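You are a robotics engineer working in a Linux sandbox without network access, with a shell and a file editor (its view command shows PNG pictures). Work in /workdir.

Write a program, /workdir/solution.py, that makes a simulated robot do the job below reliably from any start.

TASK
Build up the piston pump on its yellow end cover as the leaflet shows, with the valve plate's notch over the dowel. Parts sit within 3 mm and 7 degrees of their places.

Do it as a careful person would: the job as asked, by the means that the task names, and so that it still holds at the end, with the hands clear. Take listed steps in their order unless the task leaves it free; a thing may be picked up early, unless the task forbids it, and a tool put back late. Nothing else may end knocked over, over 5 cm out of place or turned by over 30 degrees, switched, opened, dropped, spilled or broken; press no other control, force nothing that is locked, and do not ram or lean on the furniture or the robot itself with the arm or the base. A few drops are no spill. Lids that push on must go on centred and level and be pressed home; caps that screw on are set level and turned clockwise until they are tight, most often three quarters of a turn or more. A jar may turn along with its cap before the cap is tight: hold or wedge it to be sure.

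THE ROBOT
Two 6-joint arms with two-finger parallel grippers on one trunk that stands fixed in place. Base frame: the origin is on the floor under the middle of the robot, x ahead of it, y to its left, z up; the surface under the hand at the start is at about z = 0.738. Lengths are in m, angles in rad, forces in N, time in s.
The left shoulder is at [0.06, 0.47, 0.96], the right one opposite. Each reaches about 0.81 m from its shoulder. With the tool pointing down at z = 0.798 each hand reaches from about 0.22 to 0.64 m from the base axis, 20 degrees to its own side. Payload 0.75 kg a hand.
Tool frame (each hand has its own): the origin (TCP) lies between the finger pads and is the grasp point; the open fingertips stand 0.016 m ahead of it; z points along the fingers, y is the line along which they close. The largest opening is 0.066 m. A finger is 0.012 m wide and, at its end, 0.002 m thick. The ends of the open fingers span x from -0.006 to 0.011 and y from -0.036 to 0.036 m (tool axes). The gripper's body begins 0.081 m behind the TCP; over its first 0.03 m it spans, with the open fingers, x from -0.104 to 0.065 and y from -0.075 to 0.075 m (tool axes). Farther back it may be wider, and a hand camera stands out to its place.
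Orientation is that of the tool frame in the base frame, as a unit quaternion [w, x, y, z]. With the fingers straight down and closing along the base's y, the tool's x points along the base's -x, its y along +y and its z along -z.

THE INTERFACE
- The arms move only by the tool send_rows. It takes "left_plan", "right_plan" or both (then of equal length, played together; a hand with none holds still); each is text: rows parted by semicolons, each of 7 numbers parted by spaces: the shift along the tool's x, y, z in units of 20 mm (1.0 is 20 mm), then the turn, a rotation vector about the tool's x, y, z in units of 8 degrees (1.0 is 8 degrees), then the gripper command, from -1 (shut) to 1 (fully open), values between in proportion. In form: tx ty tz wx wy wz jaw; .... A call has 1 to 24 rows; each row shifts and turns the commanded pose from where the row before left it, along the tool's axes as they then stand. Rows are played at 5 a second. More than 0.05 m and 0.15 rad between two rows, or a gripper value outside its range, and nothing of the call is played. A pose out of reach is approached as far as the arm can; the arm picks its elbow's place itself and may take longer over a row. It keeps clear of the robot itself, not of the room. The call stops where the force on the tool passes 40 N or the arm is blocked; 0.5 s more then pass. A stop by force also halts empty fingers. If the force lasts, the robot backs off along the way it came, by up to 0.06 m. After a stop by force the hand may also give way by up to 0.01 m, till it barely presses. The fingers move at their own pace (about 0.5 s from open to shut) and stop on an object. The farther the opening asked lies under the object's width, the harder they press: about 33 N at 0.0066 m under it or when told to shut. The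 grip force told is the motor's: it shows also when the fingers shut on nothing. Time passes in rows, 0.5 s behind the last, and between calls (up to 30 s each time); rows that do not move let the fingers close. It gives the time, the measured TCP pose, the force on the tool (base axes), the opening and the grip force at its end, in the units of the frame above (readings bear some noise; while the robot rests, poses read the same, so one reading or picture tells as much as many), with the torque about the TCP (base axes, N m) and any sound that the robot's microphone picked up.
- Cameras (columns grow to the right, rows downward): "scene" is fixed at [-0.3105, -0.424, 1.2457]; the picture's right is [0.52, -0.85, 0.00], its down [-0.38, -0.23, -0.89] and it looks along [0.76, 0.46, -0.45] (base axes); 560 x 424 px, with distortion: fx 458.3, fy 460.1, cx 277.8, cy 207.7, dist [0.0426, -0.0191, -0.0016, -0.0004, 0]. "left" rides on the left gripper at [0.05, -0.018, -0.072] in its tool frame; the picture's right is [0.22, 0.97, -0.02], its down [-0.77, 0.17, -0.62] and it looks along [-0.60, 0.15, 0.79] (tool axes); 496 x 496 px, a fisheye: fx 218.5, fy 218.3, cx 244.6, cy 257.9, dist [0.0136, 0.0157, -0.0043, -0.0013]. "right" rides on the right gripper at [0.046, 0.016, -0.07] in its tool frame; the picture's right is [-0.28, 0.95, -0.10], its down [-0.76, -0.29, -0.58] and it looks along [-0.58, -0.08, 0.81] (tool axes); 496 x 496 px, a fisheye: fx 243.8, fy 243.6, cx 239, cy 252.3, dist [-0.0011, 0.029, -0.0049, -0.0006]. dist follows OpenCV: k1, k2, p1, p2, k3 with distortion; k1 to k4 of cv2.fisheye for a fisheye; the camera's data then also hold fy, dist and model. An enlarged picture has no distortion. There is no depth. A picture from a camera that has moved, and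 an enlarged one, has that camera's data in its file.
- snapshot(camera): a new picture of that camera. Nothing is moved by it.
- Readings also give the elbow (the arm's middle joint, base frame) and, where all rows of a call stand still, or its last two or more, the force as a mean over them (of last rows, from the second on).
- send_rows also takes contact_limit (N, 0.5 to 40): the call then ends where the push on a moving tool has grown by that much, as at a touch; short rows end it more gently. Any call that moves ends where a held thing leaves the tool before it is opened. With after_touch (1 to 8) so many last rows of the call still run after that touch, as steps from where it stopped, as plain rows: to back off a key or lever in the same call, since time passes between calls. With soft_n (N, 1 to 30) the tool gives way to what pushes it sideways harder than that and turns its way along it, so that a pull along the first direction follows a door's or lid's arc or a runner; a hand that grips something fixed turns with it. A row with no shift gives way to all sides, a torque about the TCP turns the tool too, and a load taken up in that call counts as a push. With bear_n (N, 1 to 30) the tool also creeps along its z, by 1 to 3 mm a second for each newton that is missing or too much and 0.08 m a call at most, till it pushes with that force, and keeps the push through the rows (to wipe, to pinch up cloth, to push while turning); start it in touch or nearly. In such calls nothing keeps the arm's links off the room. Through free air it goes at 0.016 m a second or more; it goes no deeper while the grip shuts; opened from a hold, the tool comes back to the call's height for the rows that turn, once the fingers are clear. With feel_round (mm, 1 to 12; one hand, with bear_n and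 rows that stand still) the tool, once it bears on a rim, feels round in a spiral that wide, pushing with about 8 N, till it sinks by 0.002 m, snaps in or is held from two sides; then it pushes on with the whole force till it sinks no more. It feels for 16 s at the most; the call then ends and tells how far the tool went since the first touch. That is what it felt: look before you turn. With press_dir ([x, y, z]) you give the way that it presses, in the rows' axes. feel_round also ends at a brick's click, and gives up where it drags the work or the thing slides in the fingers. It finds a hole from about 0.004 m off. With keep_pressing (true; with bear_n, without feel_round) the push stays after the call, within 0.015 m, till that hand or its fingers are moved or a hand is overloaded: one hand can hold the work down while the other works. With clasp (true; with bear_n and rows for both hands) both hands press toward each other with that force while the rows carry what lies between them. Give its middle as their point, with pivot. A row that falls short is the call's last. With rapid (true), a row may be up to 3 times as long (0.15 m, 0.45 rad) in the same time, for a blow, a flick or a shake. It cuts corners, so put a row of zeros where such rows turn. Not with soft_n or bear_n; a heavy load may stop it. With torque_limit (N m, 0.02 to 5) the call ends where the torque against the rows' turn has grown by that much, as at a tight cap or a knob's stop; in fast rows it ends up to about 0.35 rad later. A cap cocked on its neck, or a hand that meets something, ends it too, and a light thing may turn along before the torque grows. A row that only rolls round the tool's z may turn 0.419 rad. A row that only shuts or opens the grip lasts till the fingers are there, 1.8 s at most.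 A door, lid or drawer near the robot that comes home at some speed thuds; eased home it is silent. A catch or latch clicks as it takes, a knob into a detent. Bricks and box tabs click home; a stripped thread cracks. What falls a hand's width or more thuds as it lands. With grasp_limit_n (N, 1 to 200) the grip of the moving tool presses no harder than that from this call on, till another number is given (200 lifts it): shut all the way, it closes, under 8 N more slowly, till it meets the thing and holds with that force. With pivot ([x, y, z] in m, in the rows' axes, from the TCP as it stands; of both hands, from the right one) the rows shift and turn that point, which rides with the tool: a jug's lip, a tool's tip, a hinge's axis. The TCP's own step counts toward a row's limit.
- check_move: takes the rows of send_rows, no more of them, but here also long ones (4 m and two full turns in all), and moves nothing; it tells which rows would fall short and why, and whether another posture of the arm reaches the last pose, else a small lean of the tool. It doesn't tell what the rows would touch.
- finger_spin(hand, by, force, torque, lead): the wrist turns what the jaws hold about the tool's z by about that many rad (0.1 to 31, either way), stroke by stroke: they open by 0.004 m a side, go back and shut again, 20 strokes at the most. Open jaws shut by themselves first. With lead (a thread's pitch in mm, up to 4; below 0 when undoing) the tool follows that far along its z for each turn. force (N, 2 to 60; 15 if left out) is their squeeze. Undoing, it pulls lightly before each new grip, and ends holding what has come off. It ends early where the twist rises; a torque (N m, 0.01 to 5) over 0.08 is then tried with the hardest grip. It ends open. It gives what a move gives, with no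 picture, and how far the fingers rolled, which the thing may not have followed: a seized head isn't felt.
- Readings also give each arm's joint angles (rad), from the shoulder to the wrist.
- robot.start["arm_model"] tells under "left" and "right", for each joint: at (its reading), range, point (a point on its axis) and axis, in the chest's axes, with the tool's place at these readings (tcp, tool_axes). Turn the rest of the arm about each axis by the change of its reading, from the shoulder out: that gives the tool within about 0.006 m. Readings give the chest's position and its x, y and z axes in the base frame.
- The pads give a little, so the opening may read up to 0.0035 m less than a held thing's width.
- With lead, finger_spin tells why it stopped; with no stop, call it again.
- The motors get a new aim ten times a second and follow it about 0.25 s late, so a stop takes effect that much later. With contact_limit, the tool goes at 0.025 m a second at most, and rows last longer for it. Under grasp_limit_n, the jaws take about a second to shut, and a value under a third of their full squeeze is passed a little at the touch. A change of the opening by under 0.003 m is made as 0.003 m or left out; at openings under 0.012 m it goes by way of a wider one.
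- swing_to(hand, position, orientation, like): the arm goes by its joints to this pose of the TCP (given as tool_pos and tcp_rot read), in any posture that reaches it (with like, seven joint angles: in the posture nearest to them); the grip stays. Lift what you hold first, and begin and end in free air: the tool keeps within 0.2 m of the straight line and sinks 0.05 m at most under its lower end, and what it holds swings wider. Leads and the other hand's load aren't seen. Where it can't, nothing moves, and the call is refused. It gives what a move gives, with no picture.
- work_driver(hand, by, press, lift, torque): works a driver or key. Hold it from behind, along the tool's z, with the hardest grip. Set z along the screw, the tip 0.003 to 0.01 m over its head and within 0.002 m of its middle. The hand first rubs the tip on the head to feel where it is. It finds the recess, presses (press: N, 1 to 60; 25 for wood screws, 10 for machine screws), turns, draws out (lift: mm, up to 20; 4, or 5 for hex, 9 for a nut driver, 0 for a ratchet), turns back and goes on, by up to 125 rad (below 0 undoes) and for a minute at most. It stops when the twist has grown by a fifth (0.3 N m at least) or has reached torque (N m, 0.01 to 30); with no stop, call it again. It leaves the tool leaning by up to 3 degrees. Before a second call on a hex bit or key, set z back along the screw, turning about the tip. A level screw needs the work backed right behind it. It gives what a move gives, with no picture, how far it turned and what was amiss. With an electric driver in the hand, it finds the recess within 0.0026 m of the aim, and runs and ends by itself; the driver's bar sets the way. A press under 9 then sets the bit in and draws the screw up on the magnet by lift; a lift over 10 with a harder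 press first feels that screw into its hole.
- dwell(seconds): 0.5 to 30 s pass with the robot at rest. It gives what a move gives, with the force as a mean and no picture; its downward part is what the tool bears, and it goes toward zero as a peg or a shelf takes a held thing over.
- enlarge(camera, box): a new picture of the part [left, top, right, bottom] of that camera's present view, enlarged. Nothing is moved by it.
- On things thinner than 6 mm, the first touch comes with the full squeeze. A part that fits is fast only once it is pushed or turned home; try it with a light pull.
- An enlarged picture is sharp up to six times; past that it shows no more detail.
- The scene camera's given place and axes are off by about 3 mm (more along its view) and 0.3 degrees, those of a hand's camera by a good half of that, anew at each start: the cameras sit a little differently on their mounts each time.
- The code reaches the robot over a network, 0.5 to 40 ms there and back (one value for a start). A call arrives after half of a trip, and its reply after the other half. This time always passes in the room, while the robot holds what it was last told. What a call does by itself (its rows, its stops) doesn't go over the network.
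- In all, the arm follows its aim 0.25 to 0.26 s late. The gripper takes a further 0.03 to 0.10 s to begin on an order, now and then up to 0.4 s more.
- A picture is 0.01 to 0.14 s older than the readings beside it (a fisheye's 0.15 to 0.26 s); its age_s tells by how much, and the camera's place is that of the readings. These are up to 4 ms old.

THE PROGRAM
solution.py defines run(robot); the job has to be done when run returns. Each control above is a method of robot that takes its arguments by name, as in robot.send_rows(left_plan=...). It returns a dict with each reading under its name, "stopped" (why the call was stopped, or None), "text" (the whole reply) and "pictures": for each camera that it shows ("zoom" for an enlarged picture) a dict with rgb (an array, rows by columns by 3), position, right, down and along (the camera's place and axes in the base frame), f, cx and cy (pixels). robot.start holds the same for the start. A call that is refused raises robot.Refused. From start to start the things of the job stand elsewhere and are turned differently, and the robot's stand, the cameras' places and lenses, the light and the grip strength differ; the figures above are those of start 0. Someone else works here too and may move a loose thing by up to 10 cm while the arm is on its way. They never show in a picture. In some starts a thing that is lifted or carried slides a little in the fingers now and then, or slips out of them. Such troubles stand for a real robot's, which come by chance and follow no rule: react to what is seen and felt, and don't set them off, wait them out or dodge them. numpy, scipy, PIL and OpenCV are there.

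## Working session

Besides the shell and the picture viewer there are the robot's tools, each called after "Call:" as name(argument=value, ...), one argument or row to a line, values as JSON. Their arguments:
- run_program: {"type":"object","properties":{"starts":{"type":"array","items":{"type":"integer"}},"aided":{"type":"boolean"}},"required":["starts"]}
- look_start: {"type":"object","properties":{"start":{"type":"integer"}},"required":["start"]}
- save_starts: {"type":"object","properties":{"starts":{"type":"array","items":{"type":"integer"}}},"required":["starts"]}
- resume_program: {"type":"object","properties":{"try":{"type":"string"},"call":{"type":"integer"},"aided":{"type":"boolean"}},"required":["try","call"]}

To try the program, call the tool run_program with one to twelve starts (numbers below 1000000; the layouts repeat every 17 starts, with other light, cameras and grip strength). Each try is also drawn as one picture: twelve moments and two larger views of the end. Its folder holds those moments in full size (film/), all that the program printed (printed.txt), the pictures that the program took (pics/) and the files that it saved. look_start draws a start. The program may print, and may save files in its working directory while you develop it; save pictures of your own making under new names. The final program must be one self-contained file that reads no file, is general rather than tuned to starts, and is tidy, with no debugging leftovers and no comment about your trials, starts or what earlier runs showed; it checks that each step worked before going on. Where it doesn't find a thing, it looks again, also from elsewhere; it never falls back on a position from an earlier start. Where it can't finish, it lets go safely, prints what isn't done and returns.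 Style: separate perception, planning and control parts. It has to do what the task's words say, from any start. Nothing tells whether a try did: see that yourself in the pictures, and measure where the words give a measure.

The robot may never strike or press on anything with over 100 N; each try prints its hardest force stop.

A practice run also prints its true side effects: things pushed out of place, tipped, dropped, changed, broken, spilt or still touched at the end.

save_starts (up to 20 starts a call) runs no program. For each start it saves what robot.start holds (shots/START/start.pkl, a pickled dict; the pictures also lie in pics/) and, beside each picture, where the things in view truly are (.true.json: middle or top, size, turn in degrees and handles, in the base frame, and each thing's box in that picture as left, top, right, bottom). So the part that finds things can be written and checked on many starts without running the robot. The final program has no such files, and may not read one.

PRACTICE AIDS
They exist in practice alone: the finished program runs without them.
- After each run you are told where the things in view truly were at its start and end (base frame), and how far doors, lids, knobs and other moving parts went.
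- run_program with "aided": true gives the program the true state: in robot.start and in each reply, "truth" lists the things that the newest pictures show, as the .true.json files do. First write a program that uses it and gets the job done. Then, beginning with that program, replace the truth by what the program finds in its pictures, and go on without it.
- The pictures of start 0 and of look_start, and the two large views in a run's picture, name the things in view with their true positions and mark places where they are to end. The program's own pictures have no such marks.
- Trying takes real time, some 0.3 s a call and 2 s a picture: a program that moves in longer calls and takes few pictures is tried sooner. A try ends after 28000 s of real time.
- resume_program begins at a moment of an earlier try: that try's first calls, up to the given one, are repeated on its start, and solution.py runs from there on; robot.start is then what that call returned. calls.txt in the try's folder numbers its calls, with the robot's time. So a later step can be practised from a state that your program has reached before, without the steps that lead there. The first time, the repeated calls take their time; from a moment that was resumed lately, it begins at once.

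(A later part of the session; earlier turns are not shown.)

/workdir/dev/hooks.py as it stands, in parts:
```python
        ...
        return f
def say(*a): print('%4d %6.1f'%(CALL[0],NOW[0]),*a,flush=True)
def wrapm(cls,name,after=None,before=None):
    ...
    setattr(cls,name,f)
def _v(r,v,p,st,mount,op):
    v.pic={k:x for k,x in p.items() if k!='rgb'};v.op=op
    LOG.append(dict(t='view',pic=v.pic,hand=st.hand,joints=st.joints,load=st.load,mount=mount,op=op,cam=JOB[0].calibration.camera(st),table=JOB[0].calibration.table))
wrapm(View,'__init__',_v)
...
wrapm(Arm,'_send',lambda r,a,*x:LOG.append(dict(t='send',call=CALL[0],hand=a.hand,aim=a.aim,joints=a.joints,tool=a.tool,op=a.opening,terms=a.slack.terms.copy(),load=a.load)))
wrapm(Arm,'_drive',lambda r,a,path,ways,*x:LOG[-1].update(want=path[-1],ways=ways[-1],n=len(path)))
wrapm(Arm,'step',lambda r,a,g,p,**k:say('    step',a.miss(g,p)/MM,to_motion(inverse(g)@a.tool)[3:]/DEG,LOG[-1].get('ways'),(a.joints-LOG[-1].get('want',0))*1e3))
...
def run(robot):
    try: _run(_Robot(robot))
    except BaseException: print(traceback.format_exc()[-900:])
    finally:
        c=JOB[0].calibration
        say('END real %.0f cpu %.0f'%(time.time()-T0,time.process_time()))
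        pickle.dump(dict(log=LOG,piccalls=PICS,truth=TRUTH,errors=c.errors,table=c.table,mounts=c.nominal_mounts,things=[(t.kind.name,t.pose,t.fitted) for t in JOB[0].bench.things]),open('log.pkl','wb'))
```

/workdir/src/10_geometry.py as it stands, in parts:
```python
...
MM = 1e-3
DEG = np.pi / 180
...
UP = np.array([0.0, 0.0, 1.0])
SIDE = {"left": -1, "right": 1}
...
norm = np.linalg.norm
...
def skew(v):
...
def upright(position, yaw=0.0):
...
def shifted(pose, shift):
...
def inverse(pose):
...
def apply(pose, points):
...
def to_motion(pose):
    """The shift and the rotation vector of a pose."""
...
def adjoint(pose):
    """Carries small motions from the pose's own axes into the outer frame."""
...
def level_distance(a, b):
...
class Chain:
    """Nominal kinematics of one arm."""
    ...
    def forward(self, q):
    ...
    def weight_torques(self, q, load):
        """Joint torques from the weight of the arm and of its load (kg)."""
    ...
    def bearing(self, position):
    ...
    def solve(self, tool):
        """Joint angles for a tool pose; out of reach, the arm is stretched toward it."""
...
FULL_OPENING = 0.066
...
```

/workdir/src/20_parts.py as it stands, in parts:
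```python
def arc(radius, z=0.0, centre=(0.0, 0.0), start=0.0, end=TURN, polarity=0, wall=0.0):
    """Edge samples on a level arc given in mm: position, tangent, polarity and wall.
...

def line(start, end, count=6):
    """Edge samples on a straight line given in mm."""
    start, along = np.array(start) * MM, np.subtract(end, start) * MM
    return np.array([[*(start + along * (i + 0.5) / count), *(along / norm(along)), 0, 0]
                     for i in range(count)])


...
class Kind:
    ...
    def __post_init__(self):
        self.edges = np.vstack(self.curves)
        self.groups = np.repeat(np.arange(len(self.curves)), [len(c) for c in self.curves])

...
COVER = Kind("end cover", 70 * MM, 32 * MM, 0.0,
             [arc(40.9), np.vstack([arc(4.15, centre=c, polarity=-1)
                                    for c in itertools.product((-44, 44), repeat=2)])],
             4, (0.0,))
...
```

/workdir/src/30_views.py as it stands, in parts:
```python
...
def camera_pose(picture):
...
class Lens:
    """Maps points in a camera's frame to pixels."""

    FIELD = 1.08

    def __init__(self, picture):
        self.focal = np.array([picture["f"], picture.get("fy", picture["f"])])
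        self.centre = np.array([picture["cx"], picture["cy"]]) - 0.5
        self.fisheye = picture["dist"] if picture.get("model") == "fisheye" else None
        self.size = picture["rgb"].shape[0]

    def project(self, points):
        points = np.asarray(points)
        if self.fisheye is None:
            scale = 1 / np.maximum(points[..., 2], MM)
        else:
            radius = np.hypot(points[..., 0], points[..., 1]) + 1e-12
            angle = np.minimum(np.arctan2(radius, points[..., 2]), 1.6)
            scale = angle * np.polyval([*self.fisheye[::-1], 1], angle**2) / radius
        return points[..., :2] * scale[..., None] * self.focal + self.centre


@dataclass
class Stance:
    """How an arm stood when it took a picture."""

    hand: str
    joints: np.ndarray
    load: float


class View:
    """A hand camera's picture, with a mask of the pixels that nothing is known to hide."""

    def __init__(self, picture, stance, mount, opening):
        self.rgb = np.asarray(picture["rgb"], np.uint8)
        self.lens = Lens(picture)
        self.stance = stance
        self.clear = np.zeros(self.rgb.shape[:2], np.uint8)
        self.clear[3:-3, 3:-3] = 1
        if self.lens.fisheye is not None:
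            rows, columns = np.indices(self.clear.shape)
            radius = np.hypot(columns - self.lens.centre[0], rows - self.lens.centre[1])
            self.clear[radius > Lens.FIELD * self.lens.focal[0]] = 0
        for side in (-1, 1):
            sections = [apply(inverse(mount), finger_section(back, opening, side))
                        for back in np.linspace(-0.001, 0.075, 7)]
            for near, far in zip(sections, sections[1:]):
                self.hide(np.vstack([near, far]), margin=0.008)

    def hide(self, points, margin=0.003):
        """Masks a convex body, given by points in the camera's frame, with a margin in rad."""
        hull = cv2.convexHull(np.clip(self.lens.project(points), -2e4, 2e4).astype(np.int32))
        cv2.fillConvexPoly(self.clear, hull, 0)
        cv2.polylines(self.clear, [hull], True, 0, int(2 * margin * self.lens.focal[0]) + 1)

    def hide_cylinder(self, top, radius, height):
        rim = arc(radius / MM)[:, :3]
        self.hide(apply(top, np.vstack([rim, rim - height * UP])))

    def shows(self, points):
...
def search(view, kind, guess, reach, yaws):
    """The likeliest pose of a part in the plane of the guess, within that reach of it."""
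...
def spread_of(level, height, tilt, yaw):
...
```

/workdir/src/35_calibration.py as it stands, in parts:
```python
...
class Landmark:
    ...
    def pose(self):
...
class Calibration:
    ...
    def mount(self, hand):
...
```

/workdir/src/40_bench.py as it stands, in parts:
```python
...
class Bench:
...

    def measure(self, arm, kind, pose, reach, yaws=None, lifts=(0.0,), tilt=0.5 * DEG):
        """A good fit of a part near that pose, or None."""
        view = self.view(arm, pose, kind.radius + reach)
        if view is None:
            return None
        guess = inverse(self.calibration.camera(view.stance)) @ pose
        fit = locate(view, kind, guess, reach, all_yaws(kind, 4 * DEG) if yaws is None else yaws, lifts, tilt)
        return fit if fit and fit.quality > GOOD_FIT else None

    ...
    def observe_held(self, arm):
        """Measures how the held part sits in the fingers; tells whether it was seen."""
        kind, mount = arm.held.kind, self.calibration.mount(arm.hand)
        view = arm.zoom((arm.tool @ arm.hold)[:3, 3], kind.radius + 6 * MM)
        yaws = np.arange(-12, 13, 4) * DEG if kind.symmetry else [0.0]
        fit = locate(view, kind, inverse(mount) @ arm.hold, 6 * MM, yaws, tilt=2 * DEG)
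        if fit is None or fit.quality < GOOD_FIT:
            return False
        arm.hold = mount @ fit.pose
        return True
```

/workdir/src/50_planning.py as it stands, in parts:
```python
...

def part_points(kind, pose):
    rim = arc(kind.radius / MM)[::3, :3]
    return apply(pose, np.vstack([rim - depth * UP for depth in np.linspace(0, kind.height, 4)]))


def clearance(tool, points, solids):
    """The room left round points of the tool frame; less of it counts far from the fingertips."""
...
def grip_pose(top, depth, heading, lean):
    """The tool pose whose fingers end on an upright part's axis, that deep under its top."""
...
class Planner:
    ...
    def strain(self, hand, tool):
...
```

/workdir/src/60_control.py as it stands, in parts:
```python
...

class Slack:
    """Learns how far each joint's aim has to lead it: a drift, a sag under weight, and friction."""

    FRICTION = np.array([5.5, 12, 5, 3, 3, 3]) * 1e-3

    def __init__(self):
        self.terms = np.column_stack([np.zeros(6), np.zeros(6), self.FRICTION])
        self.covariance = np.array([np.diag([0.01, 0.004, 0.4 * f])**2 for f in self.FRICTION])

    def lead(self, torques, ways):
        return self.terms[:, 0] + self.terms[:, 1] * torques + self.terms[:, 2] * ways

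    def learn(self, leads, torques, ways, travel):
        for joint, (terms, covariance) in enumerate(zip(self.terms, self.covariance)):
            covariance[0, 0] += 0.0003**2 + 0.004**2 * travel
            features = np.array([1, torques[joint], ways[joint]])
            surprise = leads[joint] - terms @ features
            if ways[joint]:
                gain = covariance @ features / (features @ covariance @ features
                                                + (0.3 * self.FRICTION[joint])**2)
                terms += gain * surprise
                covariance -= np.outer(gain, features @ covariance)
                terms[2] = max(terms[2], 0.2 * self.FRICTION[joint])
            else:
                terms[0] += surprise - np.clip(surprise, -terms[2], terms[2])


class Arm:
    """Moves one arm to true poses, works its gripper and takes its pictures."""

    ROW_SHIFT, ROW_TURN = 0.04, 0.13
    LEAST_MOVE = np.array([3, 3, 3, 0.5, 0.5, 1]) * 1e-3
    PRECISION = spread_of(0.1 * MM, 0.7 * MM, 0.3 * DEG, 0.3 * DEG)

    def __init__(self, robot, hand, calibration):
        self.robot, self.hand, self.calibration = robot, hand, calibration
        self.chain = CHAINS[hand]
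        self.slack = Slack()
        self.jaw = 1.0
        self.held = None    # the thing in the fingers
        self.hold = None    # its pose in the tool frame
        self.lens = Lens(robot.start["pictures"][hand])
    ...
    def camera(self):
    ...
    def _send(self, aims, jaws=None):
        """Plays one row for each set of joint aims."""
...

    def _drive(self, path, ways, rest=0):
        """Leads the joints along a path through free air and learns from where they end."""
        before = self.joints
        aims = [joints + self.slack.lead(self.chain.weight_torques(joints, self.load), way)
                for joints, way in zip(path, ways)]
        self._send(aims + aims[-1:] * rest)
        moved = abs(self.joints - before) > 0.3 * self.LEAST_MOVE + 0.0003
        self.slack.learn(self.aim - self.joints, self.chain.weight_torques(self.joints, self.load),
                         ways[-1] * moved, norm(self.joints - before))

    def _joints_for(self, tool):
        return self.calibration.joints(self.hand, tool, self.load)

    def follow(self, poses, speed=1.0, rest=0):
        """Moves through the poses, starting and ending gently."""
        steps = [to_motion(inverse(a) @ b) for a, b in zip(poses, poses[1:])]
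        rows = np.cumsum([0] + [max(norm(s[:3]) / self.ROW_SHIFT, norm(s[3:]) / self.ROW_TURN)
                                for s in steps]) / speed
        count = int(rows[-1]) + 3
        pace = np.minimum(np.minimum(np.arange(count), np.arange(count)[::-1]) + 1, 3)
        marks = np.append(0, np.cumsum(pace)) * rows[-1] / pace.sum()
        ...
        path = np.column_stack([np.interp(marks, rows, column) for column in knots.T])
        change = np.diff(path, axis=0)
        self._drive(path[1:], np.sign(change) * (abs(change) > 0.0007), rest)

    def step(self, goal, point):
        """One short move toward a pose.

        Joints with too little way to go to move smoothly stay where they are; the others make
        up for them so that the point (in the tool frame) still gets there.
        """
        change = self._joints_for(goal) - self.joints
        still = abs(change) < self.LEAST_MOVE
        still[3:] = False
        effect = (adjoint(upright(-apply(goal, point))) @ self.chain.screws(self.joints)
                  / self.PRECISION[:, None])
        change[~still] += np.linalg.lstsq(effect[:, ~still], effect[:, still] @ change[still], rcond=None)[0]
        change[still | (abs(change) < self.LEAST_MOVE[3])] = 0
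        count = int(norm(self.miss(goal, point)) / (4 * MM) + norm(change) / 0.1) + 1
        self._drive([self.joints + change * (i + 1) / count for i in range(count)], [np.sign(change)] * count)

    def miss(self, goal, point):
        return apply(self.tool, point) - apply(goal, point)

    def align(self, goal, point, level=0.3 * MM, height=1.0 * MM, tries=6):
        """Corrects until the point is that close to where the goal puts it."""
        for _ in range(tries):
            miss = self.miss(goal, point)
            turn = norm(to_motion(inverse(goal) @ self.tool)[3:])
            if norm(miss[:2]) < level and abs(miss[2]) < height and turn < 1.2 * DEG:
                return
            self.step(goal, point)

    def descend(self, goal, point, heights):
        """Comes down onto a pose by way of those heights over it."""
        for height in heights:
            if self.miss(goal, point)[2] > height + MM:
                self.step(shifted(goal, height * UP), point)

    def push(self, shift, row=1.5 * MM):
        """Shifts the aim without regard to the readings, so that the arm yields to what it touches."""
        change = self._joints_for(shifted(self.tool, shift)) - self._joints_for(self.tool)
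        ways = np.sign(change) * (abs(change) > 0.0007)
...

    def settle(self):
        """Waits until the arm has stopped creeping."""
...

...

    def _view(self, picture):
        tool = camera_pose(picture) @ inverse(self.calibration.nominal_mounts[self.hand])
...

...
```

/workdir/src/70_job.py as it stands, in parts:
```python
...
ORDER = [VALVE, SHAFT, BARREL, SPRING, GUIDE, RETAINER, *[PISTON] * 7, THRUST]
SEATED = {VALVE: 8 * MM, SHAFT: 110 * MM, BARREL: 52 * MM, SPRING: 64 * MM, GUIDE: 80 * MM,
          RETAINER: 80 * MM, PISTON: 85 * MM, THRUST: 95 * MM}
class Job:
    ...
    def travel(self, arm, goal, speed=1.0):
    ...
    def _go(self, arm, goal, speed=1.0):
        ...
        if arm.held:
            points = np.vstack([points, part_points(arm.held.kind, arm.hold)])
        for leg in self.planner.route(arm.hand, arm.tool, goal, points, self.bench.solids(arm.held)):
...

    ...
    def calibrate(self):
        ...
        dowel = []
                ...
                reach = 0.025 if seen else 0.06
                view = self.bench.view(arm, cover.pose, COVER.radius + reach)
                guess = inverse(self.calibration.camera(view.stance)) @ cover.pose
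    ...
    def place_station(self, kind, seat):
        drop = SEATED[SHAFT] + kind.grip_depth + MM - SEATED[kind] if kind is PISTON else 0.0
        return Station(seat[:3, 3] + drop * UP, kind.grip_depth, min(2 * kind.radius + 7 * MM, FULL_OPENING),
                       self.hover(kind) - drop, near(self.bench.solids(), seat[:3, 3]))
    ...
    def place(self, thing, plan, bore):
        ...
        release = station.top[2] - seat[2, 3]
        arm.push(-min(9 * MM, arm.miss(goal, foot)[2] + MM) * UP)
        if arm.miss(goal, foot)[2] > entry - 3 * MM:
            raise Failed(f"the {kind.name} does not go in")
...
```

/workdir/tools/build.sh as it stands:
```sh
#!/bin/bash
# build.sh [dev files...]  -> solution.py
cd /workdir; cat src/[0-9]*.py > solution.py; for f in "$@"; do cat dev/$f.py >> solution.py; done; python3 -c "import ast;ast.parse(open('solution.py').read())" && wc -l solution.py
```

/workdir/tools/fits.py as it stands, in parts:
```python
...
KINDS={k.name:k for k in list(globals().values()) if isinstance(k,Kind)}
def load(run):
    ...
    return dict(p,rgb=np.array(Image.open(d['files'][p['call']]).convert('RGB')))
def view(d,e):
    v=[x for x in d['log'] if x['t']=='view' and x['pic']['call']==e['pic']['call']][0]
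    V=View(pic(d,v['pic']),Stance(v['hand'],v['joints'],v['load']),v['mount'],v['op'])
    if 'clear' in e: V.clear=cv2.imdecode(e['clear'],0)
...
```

```bash
cd /workdir && cat > /tmp/e.py <<'E'
import re
p='src/60_control.py';s=open(p).read()
a=s.index('class Slack:');b=s.index('class Arm:')
s=s[:a]+'''class Slack:
    """Learns how far each joint's aim has to lead it.

    The lead is a slow drift, a sag under weight, friction against the way it goes, and an
    offset that comes anew whenever the robot is asked for another orientation.
    """

    FRICTION = np.array([4.5, 13, 7, 1.5, 1.5, 1.5]) * 1e-3
    OFFSET = np.array([2, 3, 4.5, 5, 5, 5]) * 1e-3
    NOISE = np.array([0.9, 2, 1.6, 1.5, 1.5, 1.5]) * 1e-3

    def __init__(self):
        self.terms = np.outer(self.FRICTION, [0, 0, 1, 0])
        self.covariance = np.array([np.diag([0.01, 0.004, 0.3 * f, 0])**2 for f in self.FRICTION])

    def lead(self, torques, ways):
        return self.terms[:, 0] + self.terms[:, 1] * torques + self.terms[:, 2] * ways + self.terms[:, 3]

    def renew_offset(self):
        self.terms[:, 3] = self.covariance[:, 3] = self.covariance[:, :, 3] = 0
        self.covariance[:, 3, 3] = self.OFFSET**2

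    def learn(self, leads, torques, ways, travel):
        for joint, (terms, covariance) in enumerate(zip(self.terms, self.covariance)):
            covariance[0, 0] += 0.004**2 * travel
            covariance[3, 3] += (0.5 * self.NOISE[joint])**2
            features = np.array([1, torques[joint], ways[joint], 1])
            surprise = leads[joint] - terms @ features
            if ways[joint]:
                gain = covariance @ features / (features @ covariance @ features + self.NOISE[joint]**2)
                terms += gain * surprise
                covariance -= np.outer(gain, features @ covariance)
                terms[2] = max(terms[2], 0.2 * self.FRICTION[joint])
            else:
                terms[3] += surprise - np.clip(surprise, -terms[2], terms[2])


'''+s[b:]
s=s.replace('''    LEAST_MOVE = np.array([3, 3, 3, 0.5, 0.5, 1]) * 1e-3
    PRECISION = spread_of(0.1 * MM, 0.7 * MM, 0.3 * DEG, 0.3 * DEG)
''','''    LEAST_MOVE = 0.0007
    PRECISION = spread_of(0.25 * MM, 1.0 * MM, 0.7 * DEG, 1.0 * DEG)
''')
a=s.index('    def _drive(');b=s.index('    def _joints_for')
s=s[:a]+'''    def _lead(self, joints, ways):
        return self.slack.lead(self.chain.weight_torques(joints, self.load), ways)

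    def _drive(self, aims, ways, free=True):
        """Plays the aims and, in free air, learns from where the joints end."""
        before = self.joints
        self._send(aims)
        if free:
            self.slack.learn(self.aim - self.joints, self.chain.weight_torques(self.joints, self.load),
                             ways * (abs(self.joints - before) > self.LEAST_MOVE), norm(self.joints - before))

'''+s[b:]
a=s.index('        change = np.diff(path, axis=0)');b=s.index('    def miss(')
s=s[:a]+'''        change = np.diff(path, axis=0)
        ways = np.sign(change) * (abs(change) > self.LEAST_MOVE)
        self.slack.renew_offset()
        self._drive([joints + self._lead(joints, way) for joints, way in zip(path[1:], ways)], ways[-1])

    def _best_shift(self, goal, point):
        """The shift of the aim that brings the point (in the tool frame) nearest to the goal.

        While one of the first three joints is held by friction, the wrist alone answers a shift,
        and tips the tool. Returns the shift, the way each joint goes, and the turn left over.
        """
        tool = self.tool
        wrist = apply(tool, -Chain.HAND * UP)
        screws = adjoint(upright(-wrist)) @ self.chain.screws(self._joints_for(tool))
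        axes, carry = screws[3:, :3], screws[:3, :3]
        sliding = np.vstack([carry, np.zeros((3, 3))]) / self.PRECISION[:, None]
        stuck = np.vstack([skew(apply(tool, point) - wrist) @ axes, -axes]) / self.PRECISION[:, None]
        wanted = np.append(-self.miss(goal, point), to_motion(goal @ inverse(tool))[3:]) / self.PRECISION
        low, high = ((self.joints + self._lead(self.joints, way) - self.aim)[:3] for way in (-1, 1))
        options = []
        for ways in map(np.array, itertools.product((-1, 0, 1), repeat=3)):
            change = np.where(ways > 0, high, low) * abs(ways)
            effect = np.vstack([np.where(ways, sliding, stuck), np.diag(np.where(ways, 1, 150))])
            change += np.linalg.lstsq(effect, np.append(wanted - stuck @ change, np.zeros(3)), rcond=None)[0]
            idle = np.clip(change, low, high)
            left = wanted - sliding @ (change - idle) - stuck @ idle
            doubt = 0.15 * (sliding - stuck) * idle**2 / (high - low)
            moves = np.append(change - idle, -np.linalg.solve(screws[3:, 3:], axes @ change))
            options.append((left @ left + (doubt**2).sum(), carry @ change, np.sign(moves),
                            norm((left * self.PRECISION)[3:])))
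        return min(options, key=lambda option: option[0])[1:]

    def step(self, goal, point, free=True, turn=1.3 * DEG):
        """One short move toward a pose; the aim is only turned if more than that turn would be left."""
        shift, ways, left = self._best_shift(goal, point)
        count = int(norm(self.miss(goal, point)) / (4 * MM if free else 2 * MM)) + 1
        shares = np.append(np.arange(1, count + 1) / count, 1)
        if left < turn:
            aims = [self.chain.solve(shifted(self.chain.forward(self.aim), share * shift)) for share in shares]
        else:
            change = self._joints_for(goal) - self.joints
            ways = np.sign(change)
            self.slack.renew_offset()
            aims = [self.joints + share * change + self._lead(self.joints, ways) for share in shares]
        self._drive(aims, ways, free)

'''+s[b:]
a=s.index('    def push(');b=s.index('    def settle(')
s=s[:a]+s[b:]
s=s.replace('def follow(self, poses, speed=1.0, rest=0):','def follow(self, poses, speed=1.0):')
open(p,'w').write(s)
p='dev/hooks.py';s=open(p).read()
s=s.replace('''lambda r,a,path,ways,*x:LOG[-1].update(want=path[-1],ways=ways[-1],n=len(path))''','''lambda r,a,path,ways,*x:LOG[-1].update(ways=ways,n=len(path))''')
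s=re.sub(r"wrapm\(Arm,'step'.*\n","""wrapm(Arm,'_best_shift',lambda r,a,*x:setattr(a,'_b',r))
def _st(r,a,g,p,*x,**k):
    LOG[-1].update(miss=a.miss(g,p),turn=to_motion(inverse(g)@a.tool)[3:],b=a._b);say('    step',a.miss(g,p)/MM,LOG[-1]['turn']/DEG,LOG[-1]['ways'][:3],a._b[0]/MM,'%.2f'%(a._b[2]/DEG))
wrapm(Arm,'step',_st)
""",s)
s=re.sub(r"wrapm\(Arm,'push'.*\n","",s)
open(p,'w').write(s)
E
python3 /tmp/e.py
cat > dev/x1.py <<'E'

def _run(robot):
    j=Job(robot);rng=np.random.default_rng(int(abs(robot.start['left_tool_pos'][1])*1e4))
    for h in('right','left'):
      a=j.arms[h]
      for n in range(5):
        while 1:
            P=np.array([rng.uniform(.3,.55),-SIDE[h]*rng.uniform(0,.3),rng.uniform(.9,.93)]);g=grip_pose(P,.007,a.chain.bearing(P)-SIDE[h]*rng.uniform(.2,1.5),rng.uniform(15,42)*DEG)
            if j.planner.strain(h,shifted(g,.04*UP))<.8 and not(h=='right' and P[1]<-.15): break
        j.travel(a,shifted(g,.04*UP));a.settle();p=np.array([0,0,.03]);g=shifted(g,np.r_[rng.normal(0,.001,2),0])
        for z in(24,14,9,6,4,2,2,2,2,-1,-4,-7,3,13,23):
            a.step(shifted(g,z*MM*UP),p);LOG[-1]['tag']=z
    print('\n'*2000)
E
tools/build.sh hooks x1
```

```text
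1518 solution.py
```

Call:
run_program(
  starts=[3,10],
)

```text
start 3: the program ran to its end; ended at 207 s after 180 calls; force stops 0; side effects: none; picture: runs/011_start3/film.png
truly, at the start (base frame, m): valve plate middle [0.409, 0.213, 0.767], turned 133.0 degrees; cylinder barrel middle [0.534, 0.191, 0.776], turned 143.0 degrees; barrel spring middle [0.335, 0.102, 0.751], turned -169.0 degrees; ball guide middle [0.558, 0.344, 0.762], turned -39.0 degrees; retainer plate middle [0.422, 0.299, 0.766], turned 62.0 degrees; drive shaft middle [0.445, -0.307, 0.814], turned -83.0 degrees; thrust plate middle [0.437, 0.386, 0.768], turned -44.0 degrees; pump piston middle [0.321, -0.093, 0.773], turned 8.0 degrees; pump piston middle [0.411, -0.215, 0.777], turned -136.0 degrees; pump piston middle [0.332, -0.216, 0.773], turned 153.0 degrees; pump piston middle [0.531, -0.364, 0.773], turned -16.0 degrees; pump piston middle [0.552, -0.014, 0.773], turned -3.0 degrees; pump piston middle [0.573, -0.14, 0.773], turned -121.0 degrees; pump piston middle [0.55, -0.233, 0.773], turned 113.0 degrees; pump end cover middle [0.449, 0.012, 0.764], turned -74.0 degrees; parts board middle [0.47, 0.292, 0.756], turned -99.0 degrees
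truly, at the end (base frame, m): valve plate middle [0.409, 0.213, 0.767], turned 133.0 degrees; cylinder barrel middle [0.534, 0.191, 0.776], turned 143.0 degrees; barrel spring middle [0.335, 0.102, 0.751], turned -169.0 degrees; ball guide middle [0.558, 0.344, 0.762], turned -39.0 degrees; retainer plate middle [0.422, 0.299, 0.766], turned 62.0 degrees; drive shaft middle [0.445, -0.307, 0.814], turned -83.0 degrees; thrust plate middle [0.437, 0.386, 0.768], turned -44.0 degrees; pump piston middle [0.321, -0.093, 0.773], turned 8.0 degrees; pump piston middle [0.411, -0.215, 0.777], turned -136.0 degrees; pump piston middle [0.332, -0.216, 0.773], turned 153.0 degrees; pump piston middle [0.531, -0.364, 0.773], turned -16.0 degrees; pump piston middle [0.552, -0.014, 0.773], turned -3.0 degrees; pump piston middle [0.573, -0.14, 0.773], turned -121.0 degrees; pump piston middle [0.55, -0.233, 0.773], turned 113.0 degrees; parts board middle [0.47, 0.292, 0.756], turned -99.0 degrees; piston block middle [0.432, -0.24, 0.76], turned -100.0 degrees
5 -0.02 -0.04] [ 0.54 -0.15 -0.43] [0. 1. 0.] [ 0.71 -0.48 -2.48] 0.74
 177  203.5     step [-1.2  -1.06 -1.15] [ 0.22 -0.2   0.01] [-1.  1.  1.] [ 0.87  2.08 -3.5 ] 0.43
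 178  204.8     step [-0.76 -0.53  1.21] [-0.15  0.21 -0.39] [-1. -1. -1.] [ 7.47 -4.22 25.44] 2.45
 179  206.1     step [ 0.08 -0.48  0.71] [-0.21  0.25 -0.45] [-1. -1. -1.] [0.72 0.5  8.99] 0.45
 180  207.5     step [ 0.72 -0.09  0.1 ] [-0.18  0.18 -0.4 ] [-1. -1. -1.] [-0.03  0.39  9.62] 0.53

















































































































































































































































































































































































































































































































































































































































































































































































































































































































































































































































































































































































































































































































































































































































































































































































































































































































































































































































































































































































































































































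 180  207.5 END real 126 cpu 1

start 10: the program ran to its end; ended at 209 s after 178 calls; force stops 0; side effects: none; picture: runs/011_start10/film.png
truly, at the start (base frame, m): valve plate middle [0.421, 0.117, 0.762], turned -126.0 degrees; cylinder barrel middle [0.51, 0.175, 0.771], turned -136.0 degrees; barrel spring middle [0.26, 0.115, 0.746], turned 5.0 degrees; ball guide middle [0.485, 0.323, 0.757], turned -91.0 degrees; retainer plate middle [0.394, 0.201, 0.76], turned 88.0 degrees; drive shaft middle [0.483, -0.364, 0.809], turned 89.0 degrees; thrust plate middle [0.368, 0.285, 0.763], turned 46.0 degrees; pump piston middle [0.322, -0.054, 0.767], turned -8.0 degrees; pump piston middle [0.334, -0.238, 0.767], turned -27.0 degrees; pump piston middle [0.333, -0.352, 0.767], turned 163.0 degrees; pump piston middle [0.478, -0.458, 0.767], turned 119.0 degrees; pump piston middle [0.523, -0.142, 0.767], turned -19.0 degrees; pump piston middle [0.427, -0.188, 0.767], turned -143.0 degrees; pump piston middle [0.615, -0.281, 0.767], turned -168.0 degrees; parts board middle [0.441, 0.215, 0.75], turned -73.0 degrees; pump end cover middle [0.466, -0.056, 0.759], turned -72.0 degrees
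truly, at the end (base frame, m): valve plate middle [0.421, 0.117, 0.762], turned -126.0 degrees; cylinder barrel middle [0.51, 0.175, 0.771], turned -136.0 degrees; barrel spring middle [0.26, 0.115, 0.746], turned 5.0 degrees; ball guide middle [0.485, 0.323, 0.757], turned -91.0 degrees; retainer plate middle [0.394, 0.201, 0.76], turned 88.0 degrees; drive shaft middle [0.483, -0.364, 0.809], turned 89.0 degrees; thrust plate middle [0.368, 0.285, 0.763], turned 46.0 degrees; pump piston middle [0.322, -0.054, 0.767], turned -8.0 degrees; pump piston middle [0.334, -0.238, 0.767], turned -27.0 degrees; pump piston middle [0.333, -0.352, 0.767], turned 163.0 degrees; pump piston middle [0.478, -0.458, 0.767], turned 119.0 degrees; pump piston middle [0.523, -0.142, 0.767], turned -19.0 degrees; pump piston middle [0.427, -0.188, 0.767], turned -143.0 degrees; pump piston middle [0.615, -0.281, 0.767], turned -168.0 degrees; parts board middle [0.441, 0.215, 0.75], turned -73.0 degrees; piston block middle [0.45, -0.305, 0.755], turned -82.0 degrees
6  0.14 -0.7 ] [-0.23 -0.53  0.36] [0. 1. 1.] [ 0.32 -0.29 -2.87] 0.64
 175  205.4     step [ 0.03  0.08 -0.56] [-0.34 -0.5   0.27] [0. 1. 1.] [-0.15 -0.2  -2.69] 0.65
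 176  206.7     step [ 1.55 -0.21  0.12] [ 0.39 -0.69  0.04] [ 0.  0. -1.] [ 3.44 -3.51 16.08] 1.18
 177  208.1     step [-1.09  0.46 -1.24] [ 0.   -0.3   0.15] [ 1. -1.  1.] [-2.47 -3.74 17.1 ] 1.70
 178  209.4     step [ 1.01 -1.1   1.49] [ 0.27 -0.25  0.08] [ 0.  0. -1.] [ 4.42 -3.37 13.62] 0.83

















































































































































































































































































































































































































































































































































































































































































































































































































































































































































































































































































































































































































































































































































































































































































































































































































































































































































































































































































































































































































































































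 178  209.4 END real 128 cpu 1
```

```bash
cd /workdir && cat > /tmp/b.py <<'E'
import sys; sys.path[:0]=['/workdir/tools']
from fits import *
np.set_printoptions(precision=1,suppress=True,linewidth=200)
M=[];T=[]
for run in sys.argv[1:]:
    d=load(run);S=[e for e in d['log'] if 'tag' in e]
    M+=[e['miss'] for e in S];T+=[e['b'][2] for e in S]
M=np.array(M).reshape(-1,15,3)/MM;T=np.array(T).reshape(-1,15)/DEG
for m,t in zip(M,T): print(' '.join('%4.1f%s'%(norm(a[:2]),'*' if b>1.3 else ' ') for a,b in zip(m,t)),'|',m[:,2][3:12])
print(np.sqrt((M[...,:2]**2).sum(2).mean(0)),np.sqrt((M[...,2]**2).mean(0)))
E
python3 /tmp/b.py 011_start3 011_start10
```

```text
 0.9   0.6   0.2   0.7   0.2   0.6   0.1   0.1   0.4   1.1   0.7   0.3   1.3   0.4   1.0  | [-0.4 -0.   1.3 -0.7 -0.7 -1.6 -1.2 -0.9 -0.1]
 1.8   0.4   0.2   0.5   0.0   0.1   0.1   0.2   0.2   0.2   0.5   0.3   1.5   1.1   1.2  | [ 0.3  0.6  1.  -0.7 -0.7 -0.7  0.4 -0.2  2.6]
 0.7   0.2   0.7   0.5   0.3   0.3   0.4   0.4   0.6   1.8   0.8   1.1   1.4   1.4   0.4  | [-0.3  0.1 -0.9  0.5  0.5  0.5 -0.8 -0.3 -1. ]
 2.0   1.6   0.5   0.8   1.1   0.8   0.4   0.4   0.2   1.1   0.1   0.4   0.9   0.7   1.2  | [ 0.6  0.3  0.1  0.4  0.4  0.6  0.2  0.7 -1.5]
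 0.8*  0.5   0.2   0.2   0.2   0.6   0.7   0.6   0.1   0.3   0.0   0.9   0.9*  0.5   0.7  | [-0.2  0.6  0.3 -0.  -0.  -0.4  0.4  0.2 -1. ]
 0.8   0.8   0.9   1.8*  0.8   0.8   0.8   0.8   0.3   1.1   0.1   0.3   0.8   0.7   0.8  | [-3.6 -0.9  1.2 -0.5 -0.5 -0.4  1.4  1.1  0.1]
 1.1   1.4   0.9   0.7   0.3   0.9   0.1   0.5   0.5   0.2   1.3   1.9   1.4   0.9   1.1  | [-0.1  1.2  1.5 -0.8 -0.9 -0.9  0.1  1.3  1.4]
 2.7*  1.5   0.8   2.2   0.3   0.7   0.5   0.5   0.6   0.5   1.2   0.8   0.6*  0.2   1.1  | [ 1.8  0.4  0.8 -0.  -0.  -1.2 -0.5  0.3  0. ]
 1.3*  0.1   0.2   0.6   0.2   0.4   0.4   0.4   0.4   0.4   0.2   0.1   1.7*  1.7   2.0  | [-0.1 -0.6  0.1  0.1  0.1  0.1 -0.6 -0.3 -0.9]
 0.7*  0.7   0.2   0.2   0.3   0.3   1.6   0.5   1.1   1.1   0.6   1.6   0.9*  0.5   0.7  | [ 0.  -0.3 -0.1 -0.7 -1.3 -1.1 -0.7 -0.  -1.1]
 1.6   1.4   0.5   0.1   0.1   0.8   0.3   0.3   0.3   0.1   0.2   0.2   0.9   1.2   0.5  | [-2.4 -0.5 -0.4 -0.3 -0.3 -0.3  2.2 -0.9  0.2]
 1.9   0.6   0.2   0.2   0.2   1.1   0.2   0.1   0.1   0.6   0.5   0.5   2.2   0.9   0.9  | [ 0.1  0.7  2.8 -0.5 -0.5 -0.5 -0.3  1.5  0.8]
 0.4*  0.5   1.0   1.1   0.8   0.2   0.3   0.3   0.3   0.8   0.4   0.4   1.1*  0.7   0.2  | [ 0.1 -0.9  0.1 -0.8 -0.8 -0.8 -0.4 -0.6 -0.3]
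 0.1*  0.5   0.9   0.6   0.2   0.4   0.5   0.5   1.3   1.6   0.4   0.7   1.1*  0.4   0.5  | [-0.1 -0.2  0.8 -0.5 -0.5 -1.6  1.  -1.  -0.4]
 0.6*  2.0   1.0   0.4   0.1   0.6   0.3   0.3   0.2   1.6   0.5   0.5   1.1*  0.7   0.8  | [-1.1  0.2 -0.3 -0.6 -0.6 -0.6 -0.7 -0.1  0.5]
 1.2   0.4   0.8   0.7   0.5   0.4   0.8   1.1   1.6   0.5   0.3   1.0   1.5*  0.8   1.3  | [ 0.  -0.7  0.2 -0.5 -1.5 -1.  -0.1  0.1 -0.1]
 0.9   1.1   1.1   1.1   0.7   0.3   0.6   0.6   0.1   0.3   0.6   0.8   0.8   0.5   0.7  | [ 1.3  0.3  0.4 -0.3 -0.3 -0.  -1.4  1.9  1.5]
 1.6   0.3   0.2   0.1   0.4   1.4   0.4   0.5   0.5   0.9   0.8   0.2   1.0   0.6   0.4  | [ 1.2  0.2  3.1  0.6  0.1  0.1 -0.   0.3 -0.1]
 1.3*  0.7   1.5   0.4   0.7   1.2   1.3   1.1   0.7   1.2   0.8   0.1   1.4*  1.1   0.7  | [-0.6  0.3 -1.2  0.1  0.7  1.  -0.9  1.2 -0.6]
 2.5   0.9*  1.2   0.4   0.3   0.3   0.3   0.3   0.3   0.3   0.2   0.1   1.6   1.2*  1.5  | [ 0.8  0.3  0.1  0.1 -0.3 -0.3 -0.1 -0.7 -0.6]
[1.4 1.  0.8 0.8 0.5 0.7 0.6 0.6 0.6 0.9 0.6 0.8 1.3 0.9 1. ] [1.9 1.3 1.  1.2 0.6 1.2 0.5 0.7 0.8 0.9 0.9 1.  1.2 1.2 1.7]
```

```bash
cd /workdir && grep -n enlarge runs/008_start10/calls.txt | head -3; cat > /tmp/b.py <<'E'
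import sys,re; sys.path[:0]=['/workdir/tools']
from fits import *
import json
np.set_printoptions(precision=3,suppress=True,linewidth=200)
d=load('008_start10');V=[e for e in d['log'] if e['t']=='view' and e['pic']['cam']=='zoom']
B=[json.loads(re.search(r'\[.*\]',l).group(0)) for l in open(d['run']+'/calls.txt') if 'enlarge' in l]
print(len(V),len(B))
for v,b in list(zip(V,B))[::2]:
    c=json.load(open(d['run']+f"/pics/000_{v['hand']}.json"));p=v['pic']
    K=np.array([[c['f'],0,c['cx']],[0,c['fy'],c['cy']],[0,0,1]])
    P=np.array([[b[0],b[1]],[b[2],b[1]],[b[2],b[3]],[b[0],b[3]],[(b[0]+b[2])/2,(b[1]+b[3])/2]],float)
    U=cv2.fisheye.undistortPoints(P[None],K,np.array(c['dist']))[0]
    print(b,'got',np.array([-p['cx'],-p['cy'],496-p['cx'],496-p['cy']])/p['f'],'bb',np.r_[U.min(0),U.max(0)],'diag',U[0],U[2])
E
python3 /tmp/b.py
```

```text
10:10 17.5 s enlarge
14:14 21.6 s enlarge
17:17 25.9 s enlargeTraceback (most recent call last):
  File "/tmp/b.py", line 6, in <module>
    B=[json.loads(re.search(r'\[.*\]',l).group(0)) for l in open(d['run']+'/calls.txt') if 'enlarge' in l]
                  ^^^^^^^^^^^^^^^^^^^^^^^^^^^^
AttributeError: 'NoneType' object has no attribute 'group'
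```

```bash
cd /workdir && cat > /tmp/b.py <<'E'
import sys,re; sys.path[:0]=['/workdir/tools']
from fits import *
import json
np.set_printoptions(precision=3,suppress=True,linewidth=200)
d=load('008_start10');V={e['pic']['call']:e for e in d['log'] if e['t']=='view'}
for e in [e for e in d['log'] if e['t']=='fit'][::2]:
    p=e['pic'];c=json.load(open(d['run']+f"/pics/000_{V[p['call']]['hand']}.json"));L=Lens(dict(c,rgb=np.zeros((496,496))))
    local=e['guess'][:3,3];half=np.clip(1.1*L.focal[0]*np.arctan((KINDS[e['kind']].radius+e['reach'])/norm(local)),496/12,150);m=np.clip(L.project(local),half,495-half);b=[int(round(v)) for v in(*(m-half),*(m+half))]
    K=np.array([[c['f'],0,c['cx']],[0,c['fy'],c['cy']],[0,0,1]])
    P=np.array([[b[0],b[1]],[b[2],b[1]],[b[2],b[3]],[b[0],b[3]],[(b[0]+b[2])/2,(b[1]+b[3])/2]],float)
    U=cv2.fisheye.undistortPoints(P[None],K,np.array(c['dist']))[0]
    print(b,'got',np.array([-p['cx'],-p['cy'],496-p['cx'],496-p['cy']])/p['f'],'bb',np.r_[U.min(0),U.max(0)],'diag',U[0],U[2])
E
python3 /tmp/b.py
```

```text
[91, 132, 313, 354] got [-0.959 -0.782  0.354  0.531] bb [-0.947 -0.782  0.342  0.531] diag [-0.947 -0.782] [0.323 0.456]
[180, 186, 356, 362] got [-0.327 -0.37   0.573  0.53 ] bb [-0.33  -0.376  0.569  0.529] diag [-0.319 -0.356] [0.569 0.529]
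[80, 95, 335, 349] got [-1.163 -1.165  0.516  0.513] bb [-1.167 -1.159  0.51   0.514] diag [-1.167 -1.159] [0.438 0.439]
[165, 43, 372, 249] got [-0.607 -1.387  0.792  0.012] bb [-0.602 -1.387  0.779  0.012] diag [-0.602 -1.325] [0.545 0.012]
[159, 126, 394, 361] got [-0.529 -0.677  0.771  0.623] bb [-0.511 -0.672  0.76   0.631] diag [-0.511 -0.625] [0.751 0.631]
[165, 157, 321, 313] got [-0.411 -0.527  0.371  0.255] bb [-0.412 -0.522  0.37   0.249] diag [-0.412 -0.522] [0.35  0.247]
[142, 11, 387, 256] got [-2.142 -2.142  2.145  2.145] bb [-0.914 -2.483  1.394 -0.022] diag [-0.914 -2.177] [ 0.717 -0.024]
[162, 183, 245, 266] got [-0.41  -0.378 -0.006  0.026] bb [-0.414 -0.379 -0.008  0.025] diag [-0.414 -0.379] [-0.008  0.024]
[199, 162, 284, 247] got [-0.275 -0.395  0.123  0.002] bb [-0.274 -0.395  0.121  0.002] diag [-0.274 -0.395] [0.115 0.002]
[191, 125, 358, 292] got [-0.326 -0.636  0.524  0.214] bb [-0.332 -0.633  0.523  0.215] diag [-0.332 -0.606] [0.475 0.215]
[160, 152, 319, 311] got [-0.443 -0.559  0.363  0.246] bb [-0.443 -0.554  0.362  0.241] diag [-0.443 -0.554] [0.339 0.237]
[163, 110, 308, 255] got [-0.471 -0.833  0.338 -0.025] bb [-0.463 -0.833  0.33  -0.026] diag [-0.463 -0.833] [ 0.28  -0.026]
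[124, 146, 285, 307] got [-0.671 -0.626  0.189  0.234] bb [-0.671 -0.626  0.188  0.233] diag [-0.671 -0.626] [0.175 0.212]
```

```bash
cd /workdir && cat > /tmp/e.py <<'E'
from tools.sub import sub
sub('30_views.py','''    """A hand camera's picture, with a mask of the pixels that nothing is known to hide."""

    def __init__(self, picture, stance, mount, opening):
        self.rgb = np.asarray(picture["rgb"], np.uint8)
        self.lens = Lens(picture)
        self.stance = stance
''','''    """A hand camera's picture, with a mask of the pixels where nothing is known to hide a plane."""

    def __init__(self, picture, stance, mount, opening, plane):
        self.rgb = np.asarray(picture["rgb"], np.uint8)
        self.lens = Lens(picture)
        self.stance = stance
        self.plane = plane
''')
sub('30_views.py','''        hull = cv2.convexHull(np.clip(self.lens.project(points), -2e4, 2e4).astype(np.int32))
        cv2.fillConvexPoly(self.clear, hull, 0)
        cv2.polylines(self.clear, [hull], True, 0, int(2 * margin * self.lens.focal[0]) + 1)
''','''        heights = apply(inverse(self.plane), points)[:, 2:]
        if heights.max() > 1.5 * MM:
            pixels = self.lens.project(points - np.minimum(heights, 0) * self.plane[:3, 2])
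            hull = cv2.convexHull(np.clip(pixels, -2e4, 2e4).astype(np.int32))
            cv2.fillConvexPoly(self.clear, hull, 0)
            cv2.polylines(self.clear, [hull], True, 0, int(2 * margin * self.lens.focal[0]) + 1)
''')
sub('30_views.py','np.linspace(-0.001, 0.075, 7)','np.linspace(-0.001, 0.075, 13)')
sub('20_parts.py','''        self.groups = ''','''        self.relief = (abs(self.edges[:, 7]) - self.edges[:, 2]).max()
        self.groups = ''')
s=open('src/60_control.py').read();a=s.index('    def _view(')
s=s[:a]+'''    def _view(self, picture, plane):
        tool = camera_pose(picture) @ inverse(self.calibration.nominal_mounts[self.hand])
        stance = Stance(self.hand, self.chain.solve(tool), self.load)
        return View(picture, stance, self.calibration.mount(self.hand), self.opening,
                    inverse(self.calibration.camera(stance)) @ plane)

    def snapshot(self):
        picture = self.robot.snapshot(camera=self.hand)["pictures"][self.hand]
        return self._view(picture, upright(self.calibration.table * UP))

    def zoom(self, pose, radius, depth):
        """An enlarged view of a disc and that depth under it; None if it is out of the picture."""
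        local = inverse(self.camera) @ pose
        if local[2, 3] < np.cos(Lens.FIELD) * norm(local[:3, 3]):
            return None
        box = self.lens.box_round(apply(local, cylinder_points(radius, depth)))
        picture = self.robot.enlarge(camera=self.hand, box=box)["pictures"]["zoom"]
        return self._view(picture, pose @ upright(-depth * UP))
'''
open('src/60_control.py','w').write(s)
sub('30_views.py','''        return points[..., :2] * scale[..., None] * self.focal + self.centre
''','''        return points[..., :2] * scale[..., None] * self.focal + self.centre

    def box_round(self, points):
        """The box to enlarge, so that the undistorted picture shows the points and is still sharp."""
        flat = np.clip(points[:, :2] / np.maximum(points[:, 2:], MM), -self.WIDEST, self.WIDEST)
        half = max(np.ptp(flat, axis=0).max() / 2, self.size / 12 / self.focal[0])
        middle = np.clip((flat.min(0) + flat.max(0)) / 2, half - self.WIDEST, self.WIDEST - half)
        corners = [[*(middle + half * np.array(side)), 1] for side in itertools.product((-1, 1), repeat=2)]
        inner = np.sort(self.project(corners), axis=0)[1:3]
        return [int(round(value)) for value in np.clip(inner, 0, self.size - 1).ravel()]
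''')
sub('30_views.py','''    FIELD = 1.08
''','''    FIELD = 1.08    # the usable angle from the axis
    WIDEST = 1.7    # the same for an enlarged picture, as a tangent
''')
sub('30_views.py','''        rim = arc(radius / MM)[:, :3]
        self.hide(apply(top, np.vstack([rim, rim - height * UP])))
''','''        self.hide(apply(top, cylinder_points(radius, height)))
''')
sub('20_parts.py','''def line(''','''def cylinder_points(radius, height, rings=2):
    rim = arc(radius / MM)[::2, :3]
    return np.vstack([rim - depth * UP for depth in np.linspace(0, height, rings)])


def line(''')
sub('50_planning.py','''def part_points(kind, pose):
    rim = arc(kind.radius / MM)[::3, :3]
    return apply(pose, np.vstack([rim - depth * UP for depth in np.linspace(0, kind.height, 4)]))


''','')
sub('70_job.py','part_points(arm.held.kind, arm.hold)','apply(arm.hold, cylinder_points(arm.held.kind.radius, arm.held.kind.height, 3))')
s=open('src/40_bench.py').read();a=s.index('    def view(');b=s.index('    def measure(')
s=s[:a]+'''    def view(self, arm, kind, pose, reach):
        """An enlarged view of a part near a pose, with the held part and taller neighbours masked."""
        view = arm.zoom(pose, kind.radius + reach, kind.relief)
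        if view:
            to_camera = inverse(self.calibration.camera(view.stance))
            for thing in self.things:
                top = arm.tool @ arm.hold if thing is arm.held else thing.pose
                if top[2, 3] > pose[2, 3] + 3 * MM and thing.kind is not COVER and level_distance(top, pose) < 0.15:
                    view.hide_cylinder(to_camera @ top, thing.kind.radius, thing.kind.height)
        return view

'''+s[b:]
s=s.replace('self.view(arm, pose, kind.radius + reach)','self.view(arm, kind, pose, reach)').replace('arm.zoom((arm.tool @ arm.hold)[:3, 3], kind.radius + 6 * MM)','arm.zoom(arm.tool @ arm.hold, kind.radius + 6 * MM, kind.relief)')
open('src/40_bench.py','w').write(s)
sub('70_job.py','self.bench.view(arm, cover.pose, COVER.radius + reach)','self.bench.view(arm, COVER, cover.pose, reach)')
sub('70_job.py','''        arm.push(-min(9 * MM, arm.miss(goal, foot)[2] + MM) * UP)
''','''        for depth in np.array([0.5, 3, 6]) * MM:
            arm.step(shifted(goal, max(entry - depth, 0) * UP), foot, free=False)
''')
sub('70_job.py','min(2 * kind.radius + 7 * MM, FULL_OPENING)','min(2 * kind.radius + 8 * MM, FULL_OPENING)')
sub('70_job.py','SHAFT: 110 * MM','SHAFT: 108 * MM')
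sub('60_control.py','level=0.3 * MM, height=1.0 * MM, tries=6','level=0.45 * MM, height=1.2 * MM, tries=6')
sub('60_control.py','''            turn = norm(to_motion(inverse(goal) @ self.tool)[3:])
            if norm(miss[:2]) < level and abs(miss[2]) < height and turn < 1.2 * DEG:''','''            if norm(miss[:2]) < level and abs(miss[2]) < height:''')
s=open('dev/hooks.py').read()
s=s.replace('def _v(r,v,p,st,mount,op):','def _v(r,v,p,st,mount,op,plane):').replace("mount=mount,op=op,","mount=mount,op=op,plane=plane,")
s=s.replace("def say(*a): print('%4d %6.1f'%(CALL[0],NOW[0]),*a,flush=True)","TRACE=open('trace.txt','w')\ndef say(*a): print('%4d %6.1f'%(CALL[0],NOW[0]),*a,flush=True,file=TRACE)")
s=s.replace("print(traceback.format_exc()[-900:])","print(traceback.format_exc()[-300:]);say(traceback.format_exc())")
open('dev/hooks.py','w').write(s)
s=open('tools/fits.py').read()
s=s.replace("v['mount'],v['op'])","v['mount'],v['op'],v.get('plane',inverse(v['cam'])@upright(v['table']*UP)))")
open('tools/fits.py','w').write(s)
open('dev/aided.py','a').write('GOOD_FIT=.3\n')
E
python3 /tmp/e.py && tools/build.sh hooks aided
```

```text
1546 solution.py
```

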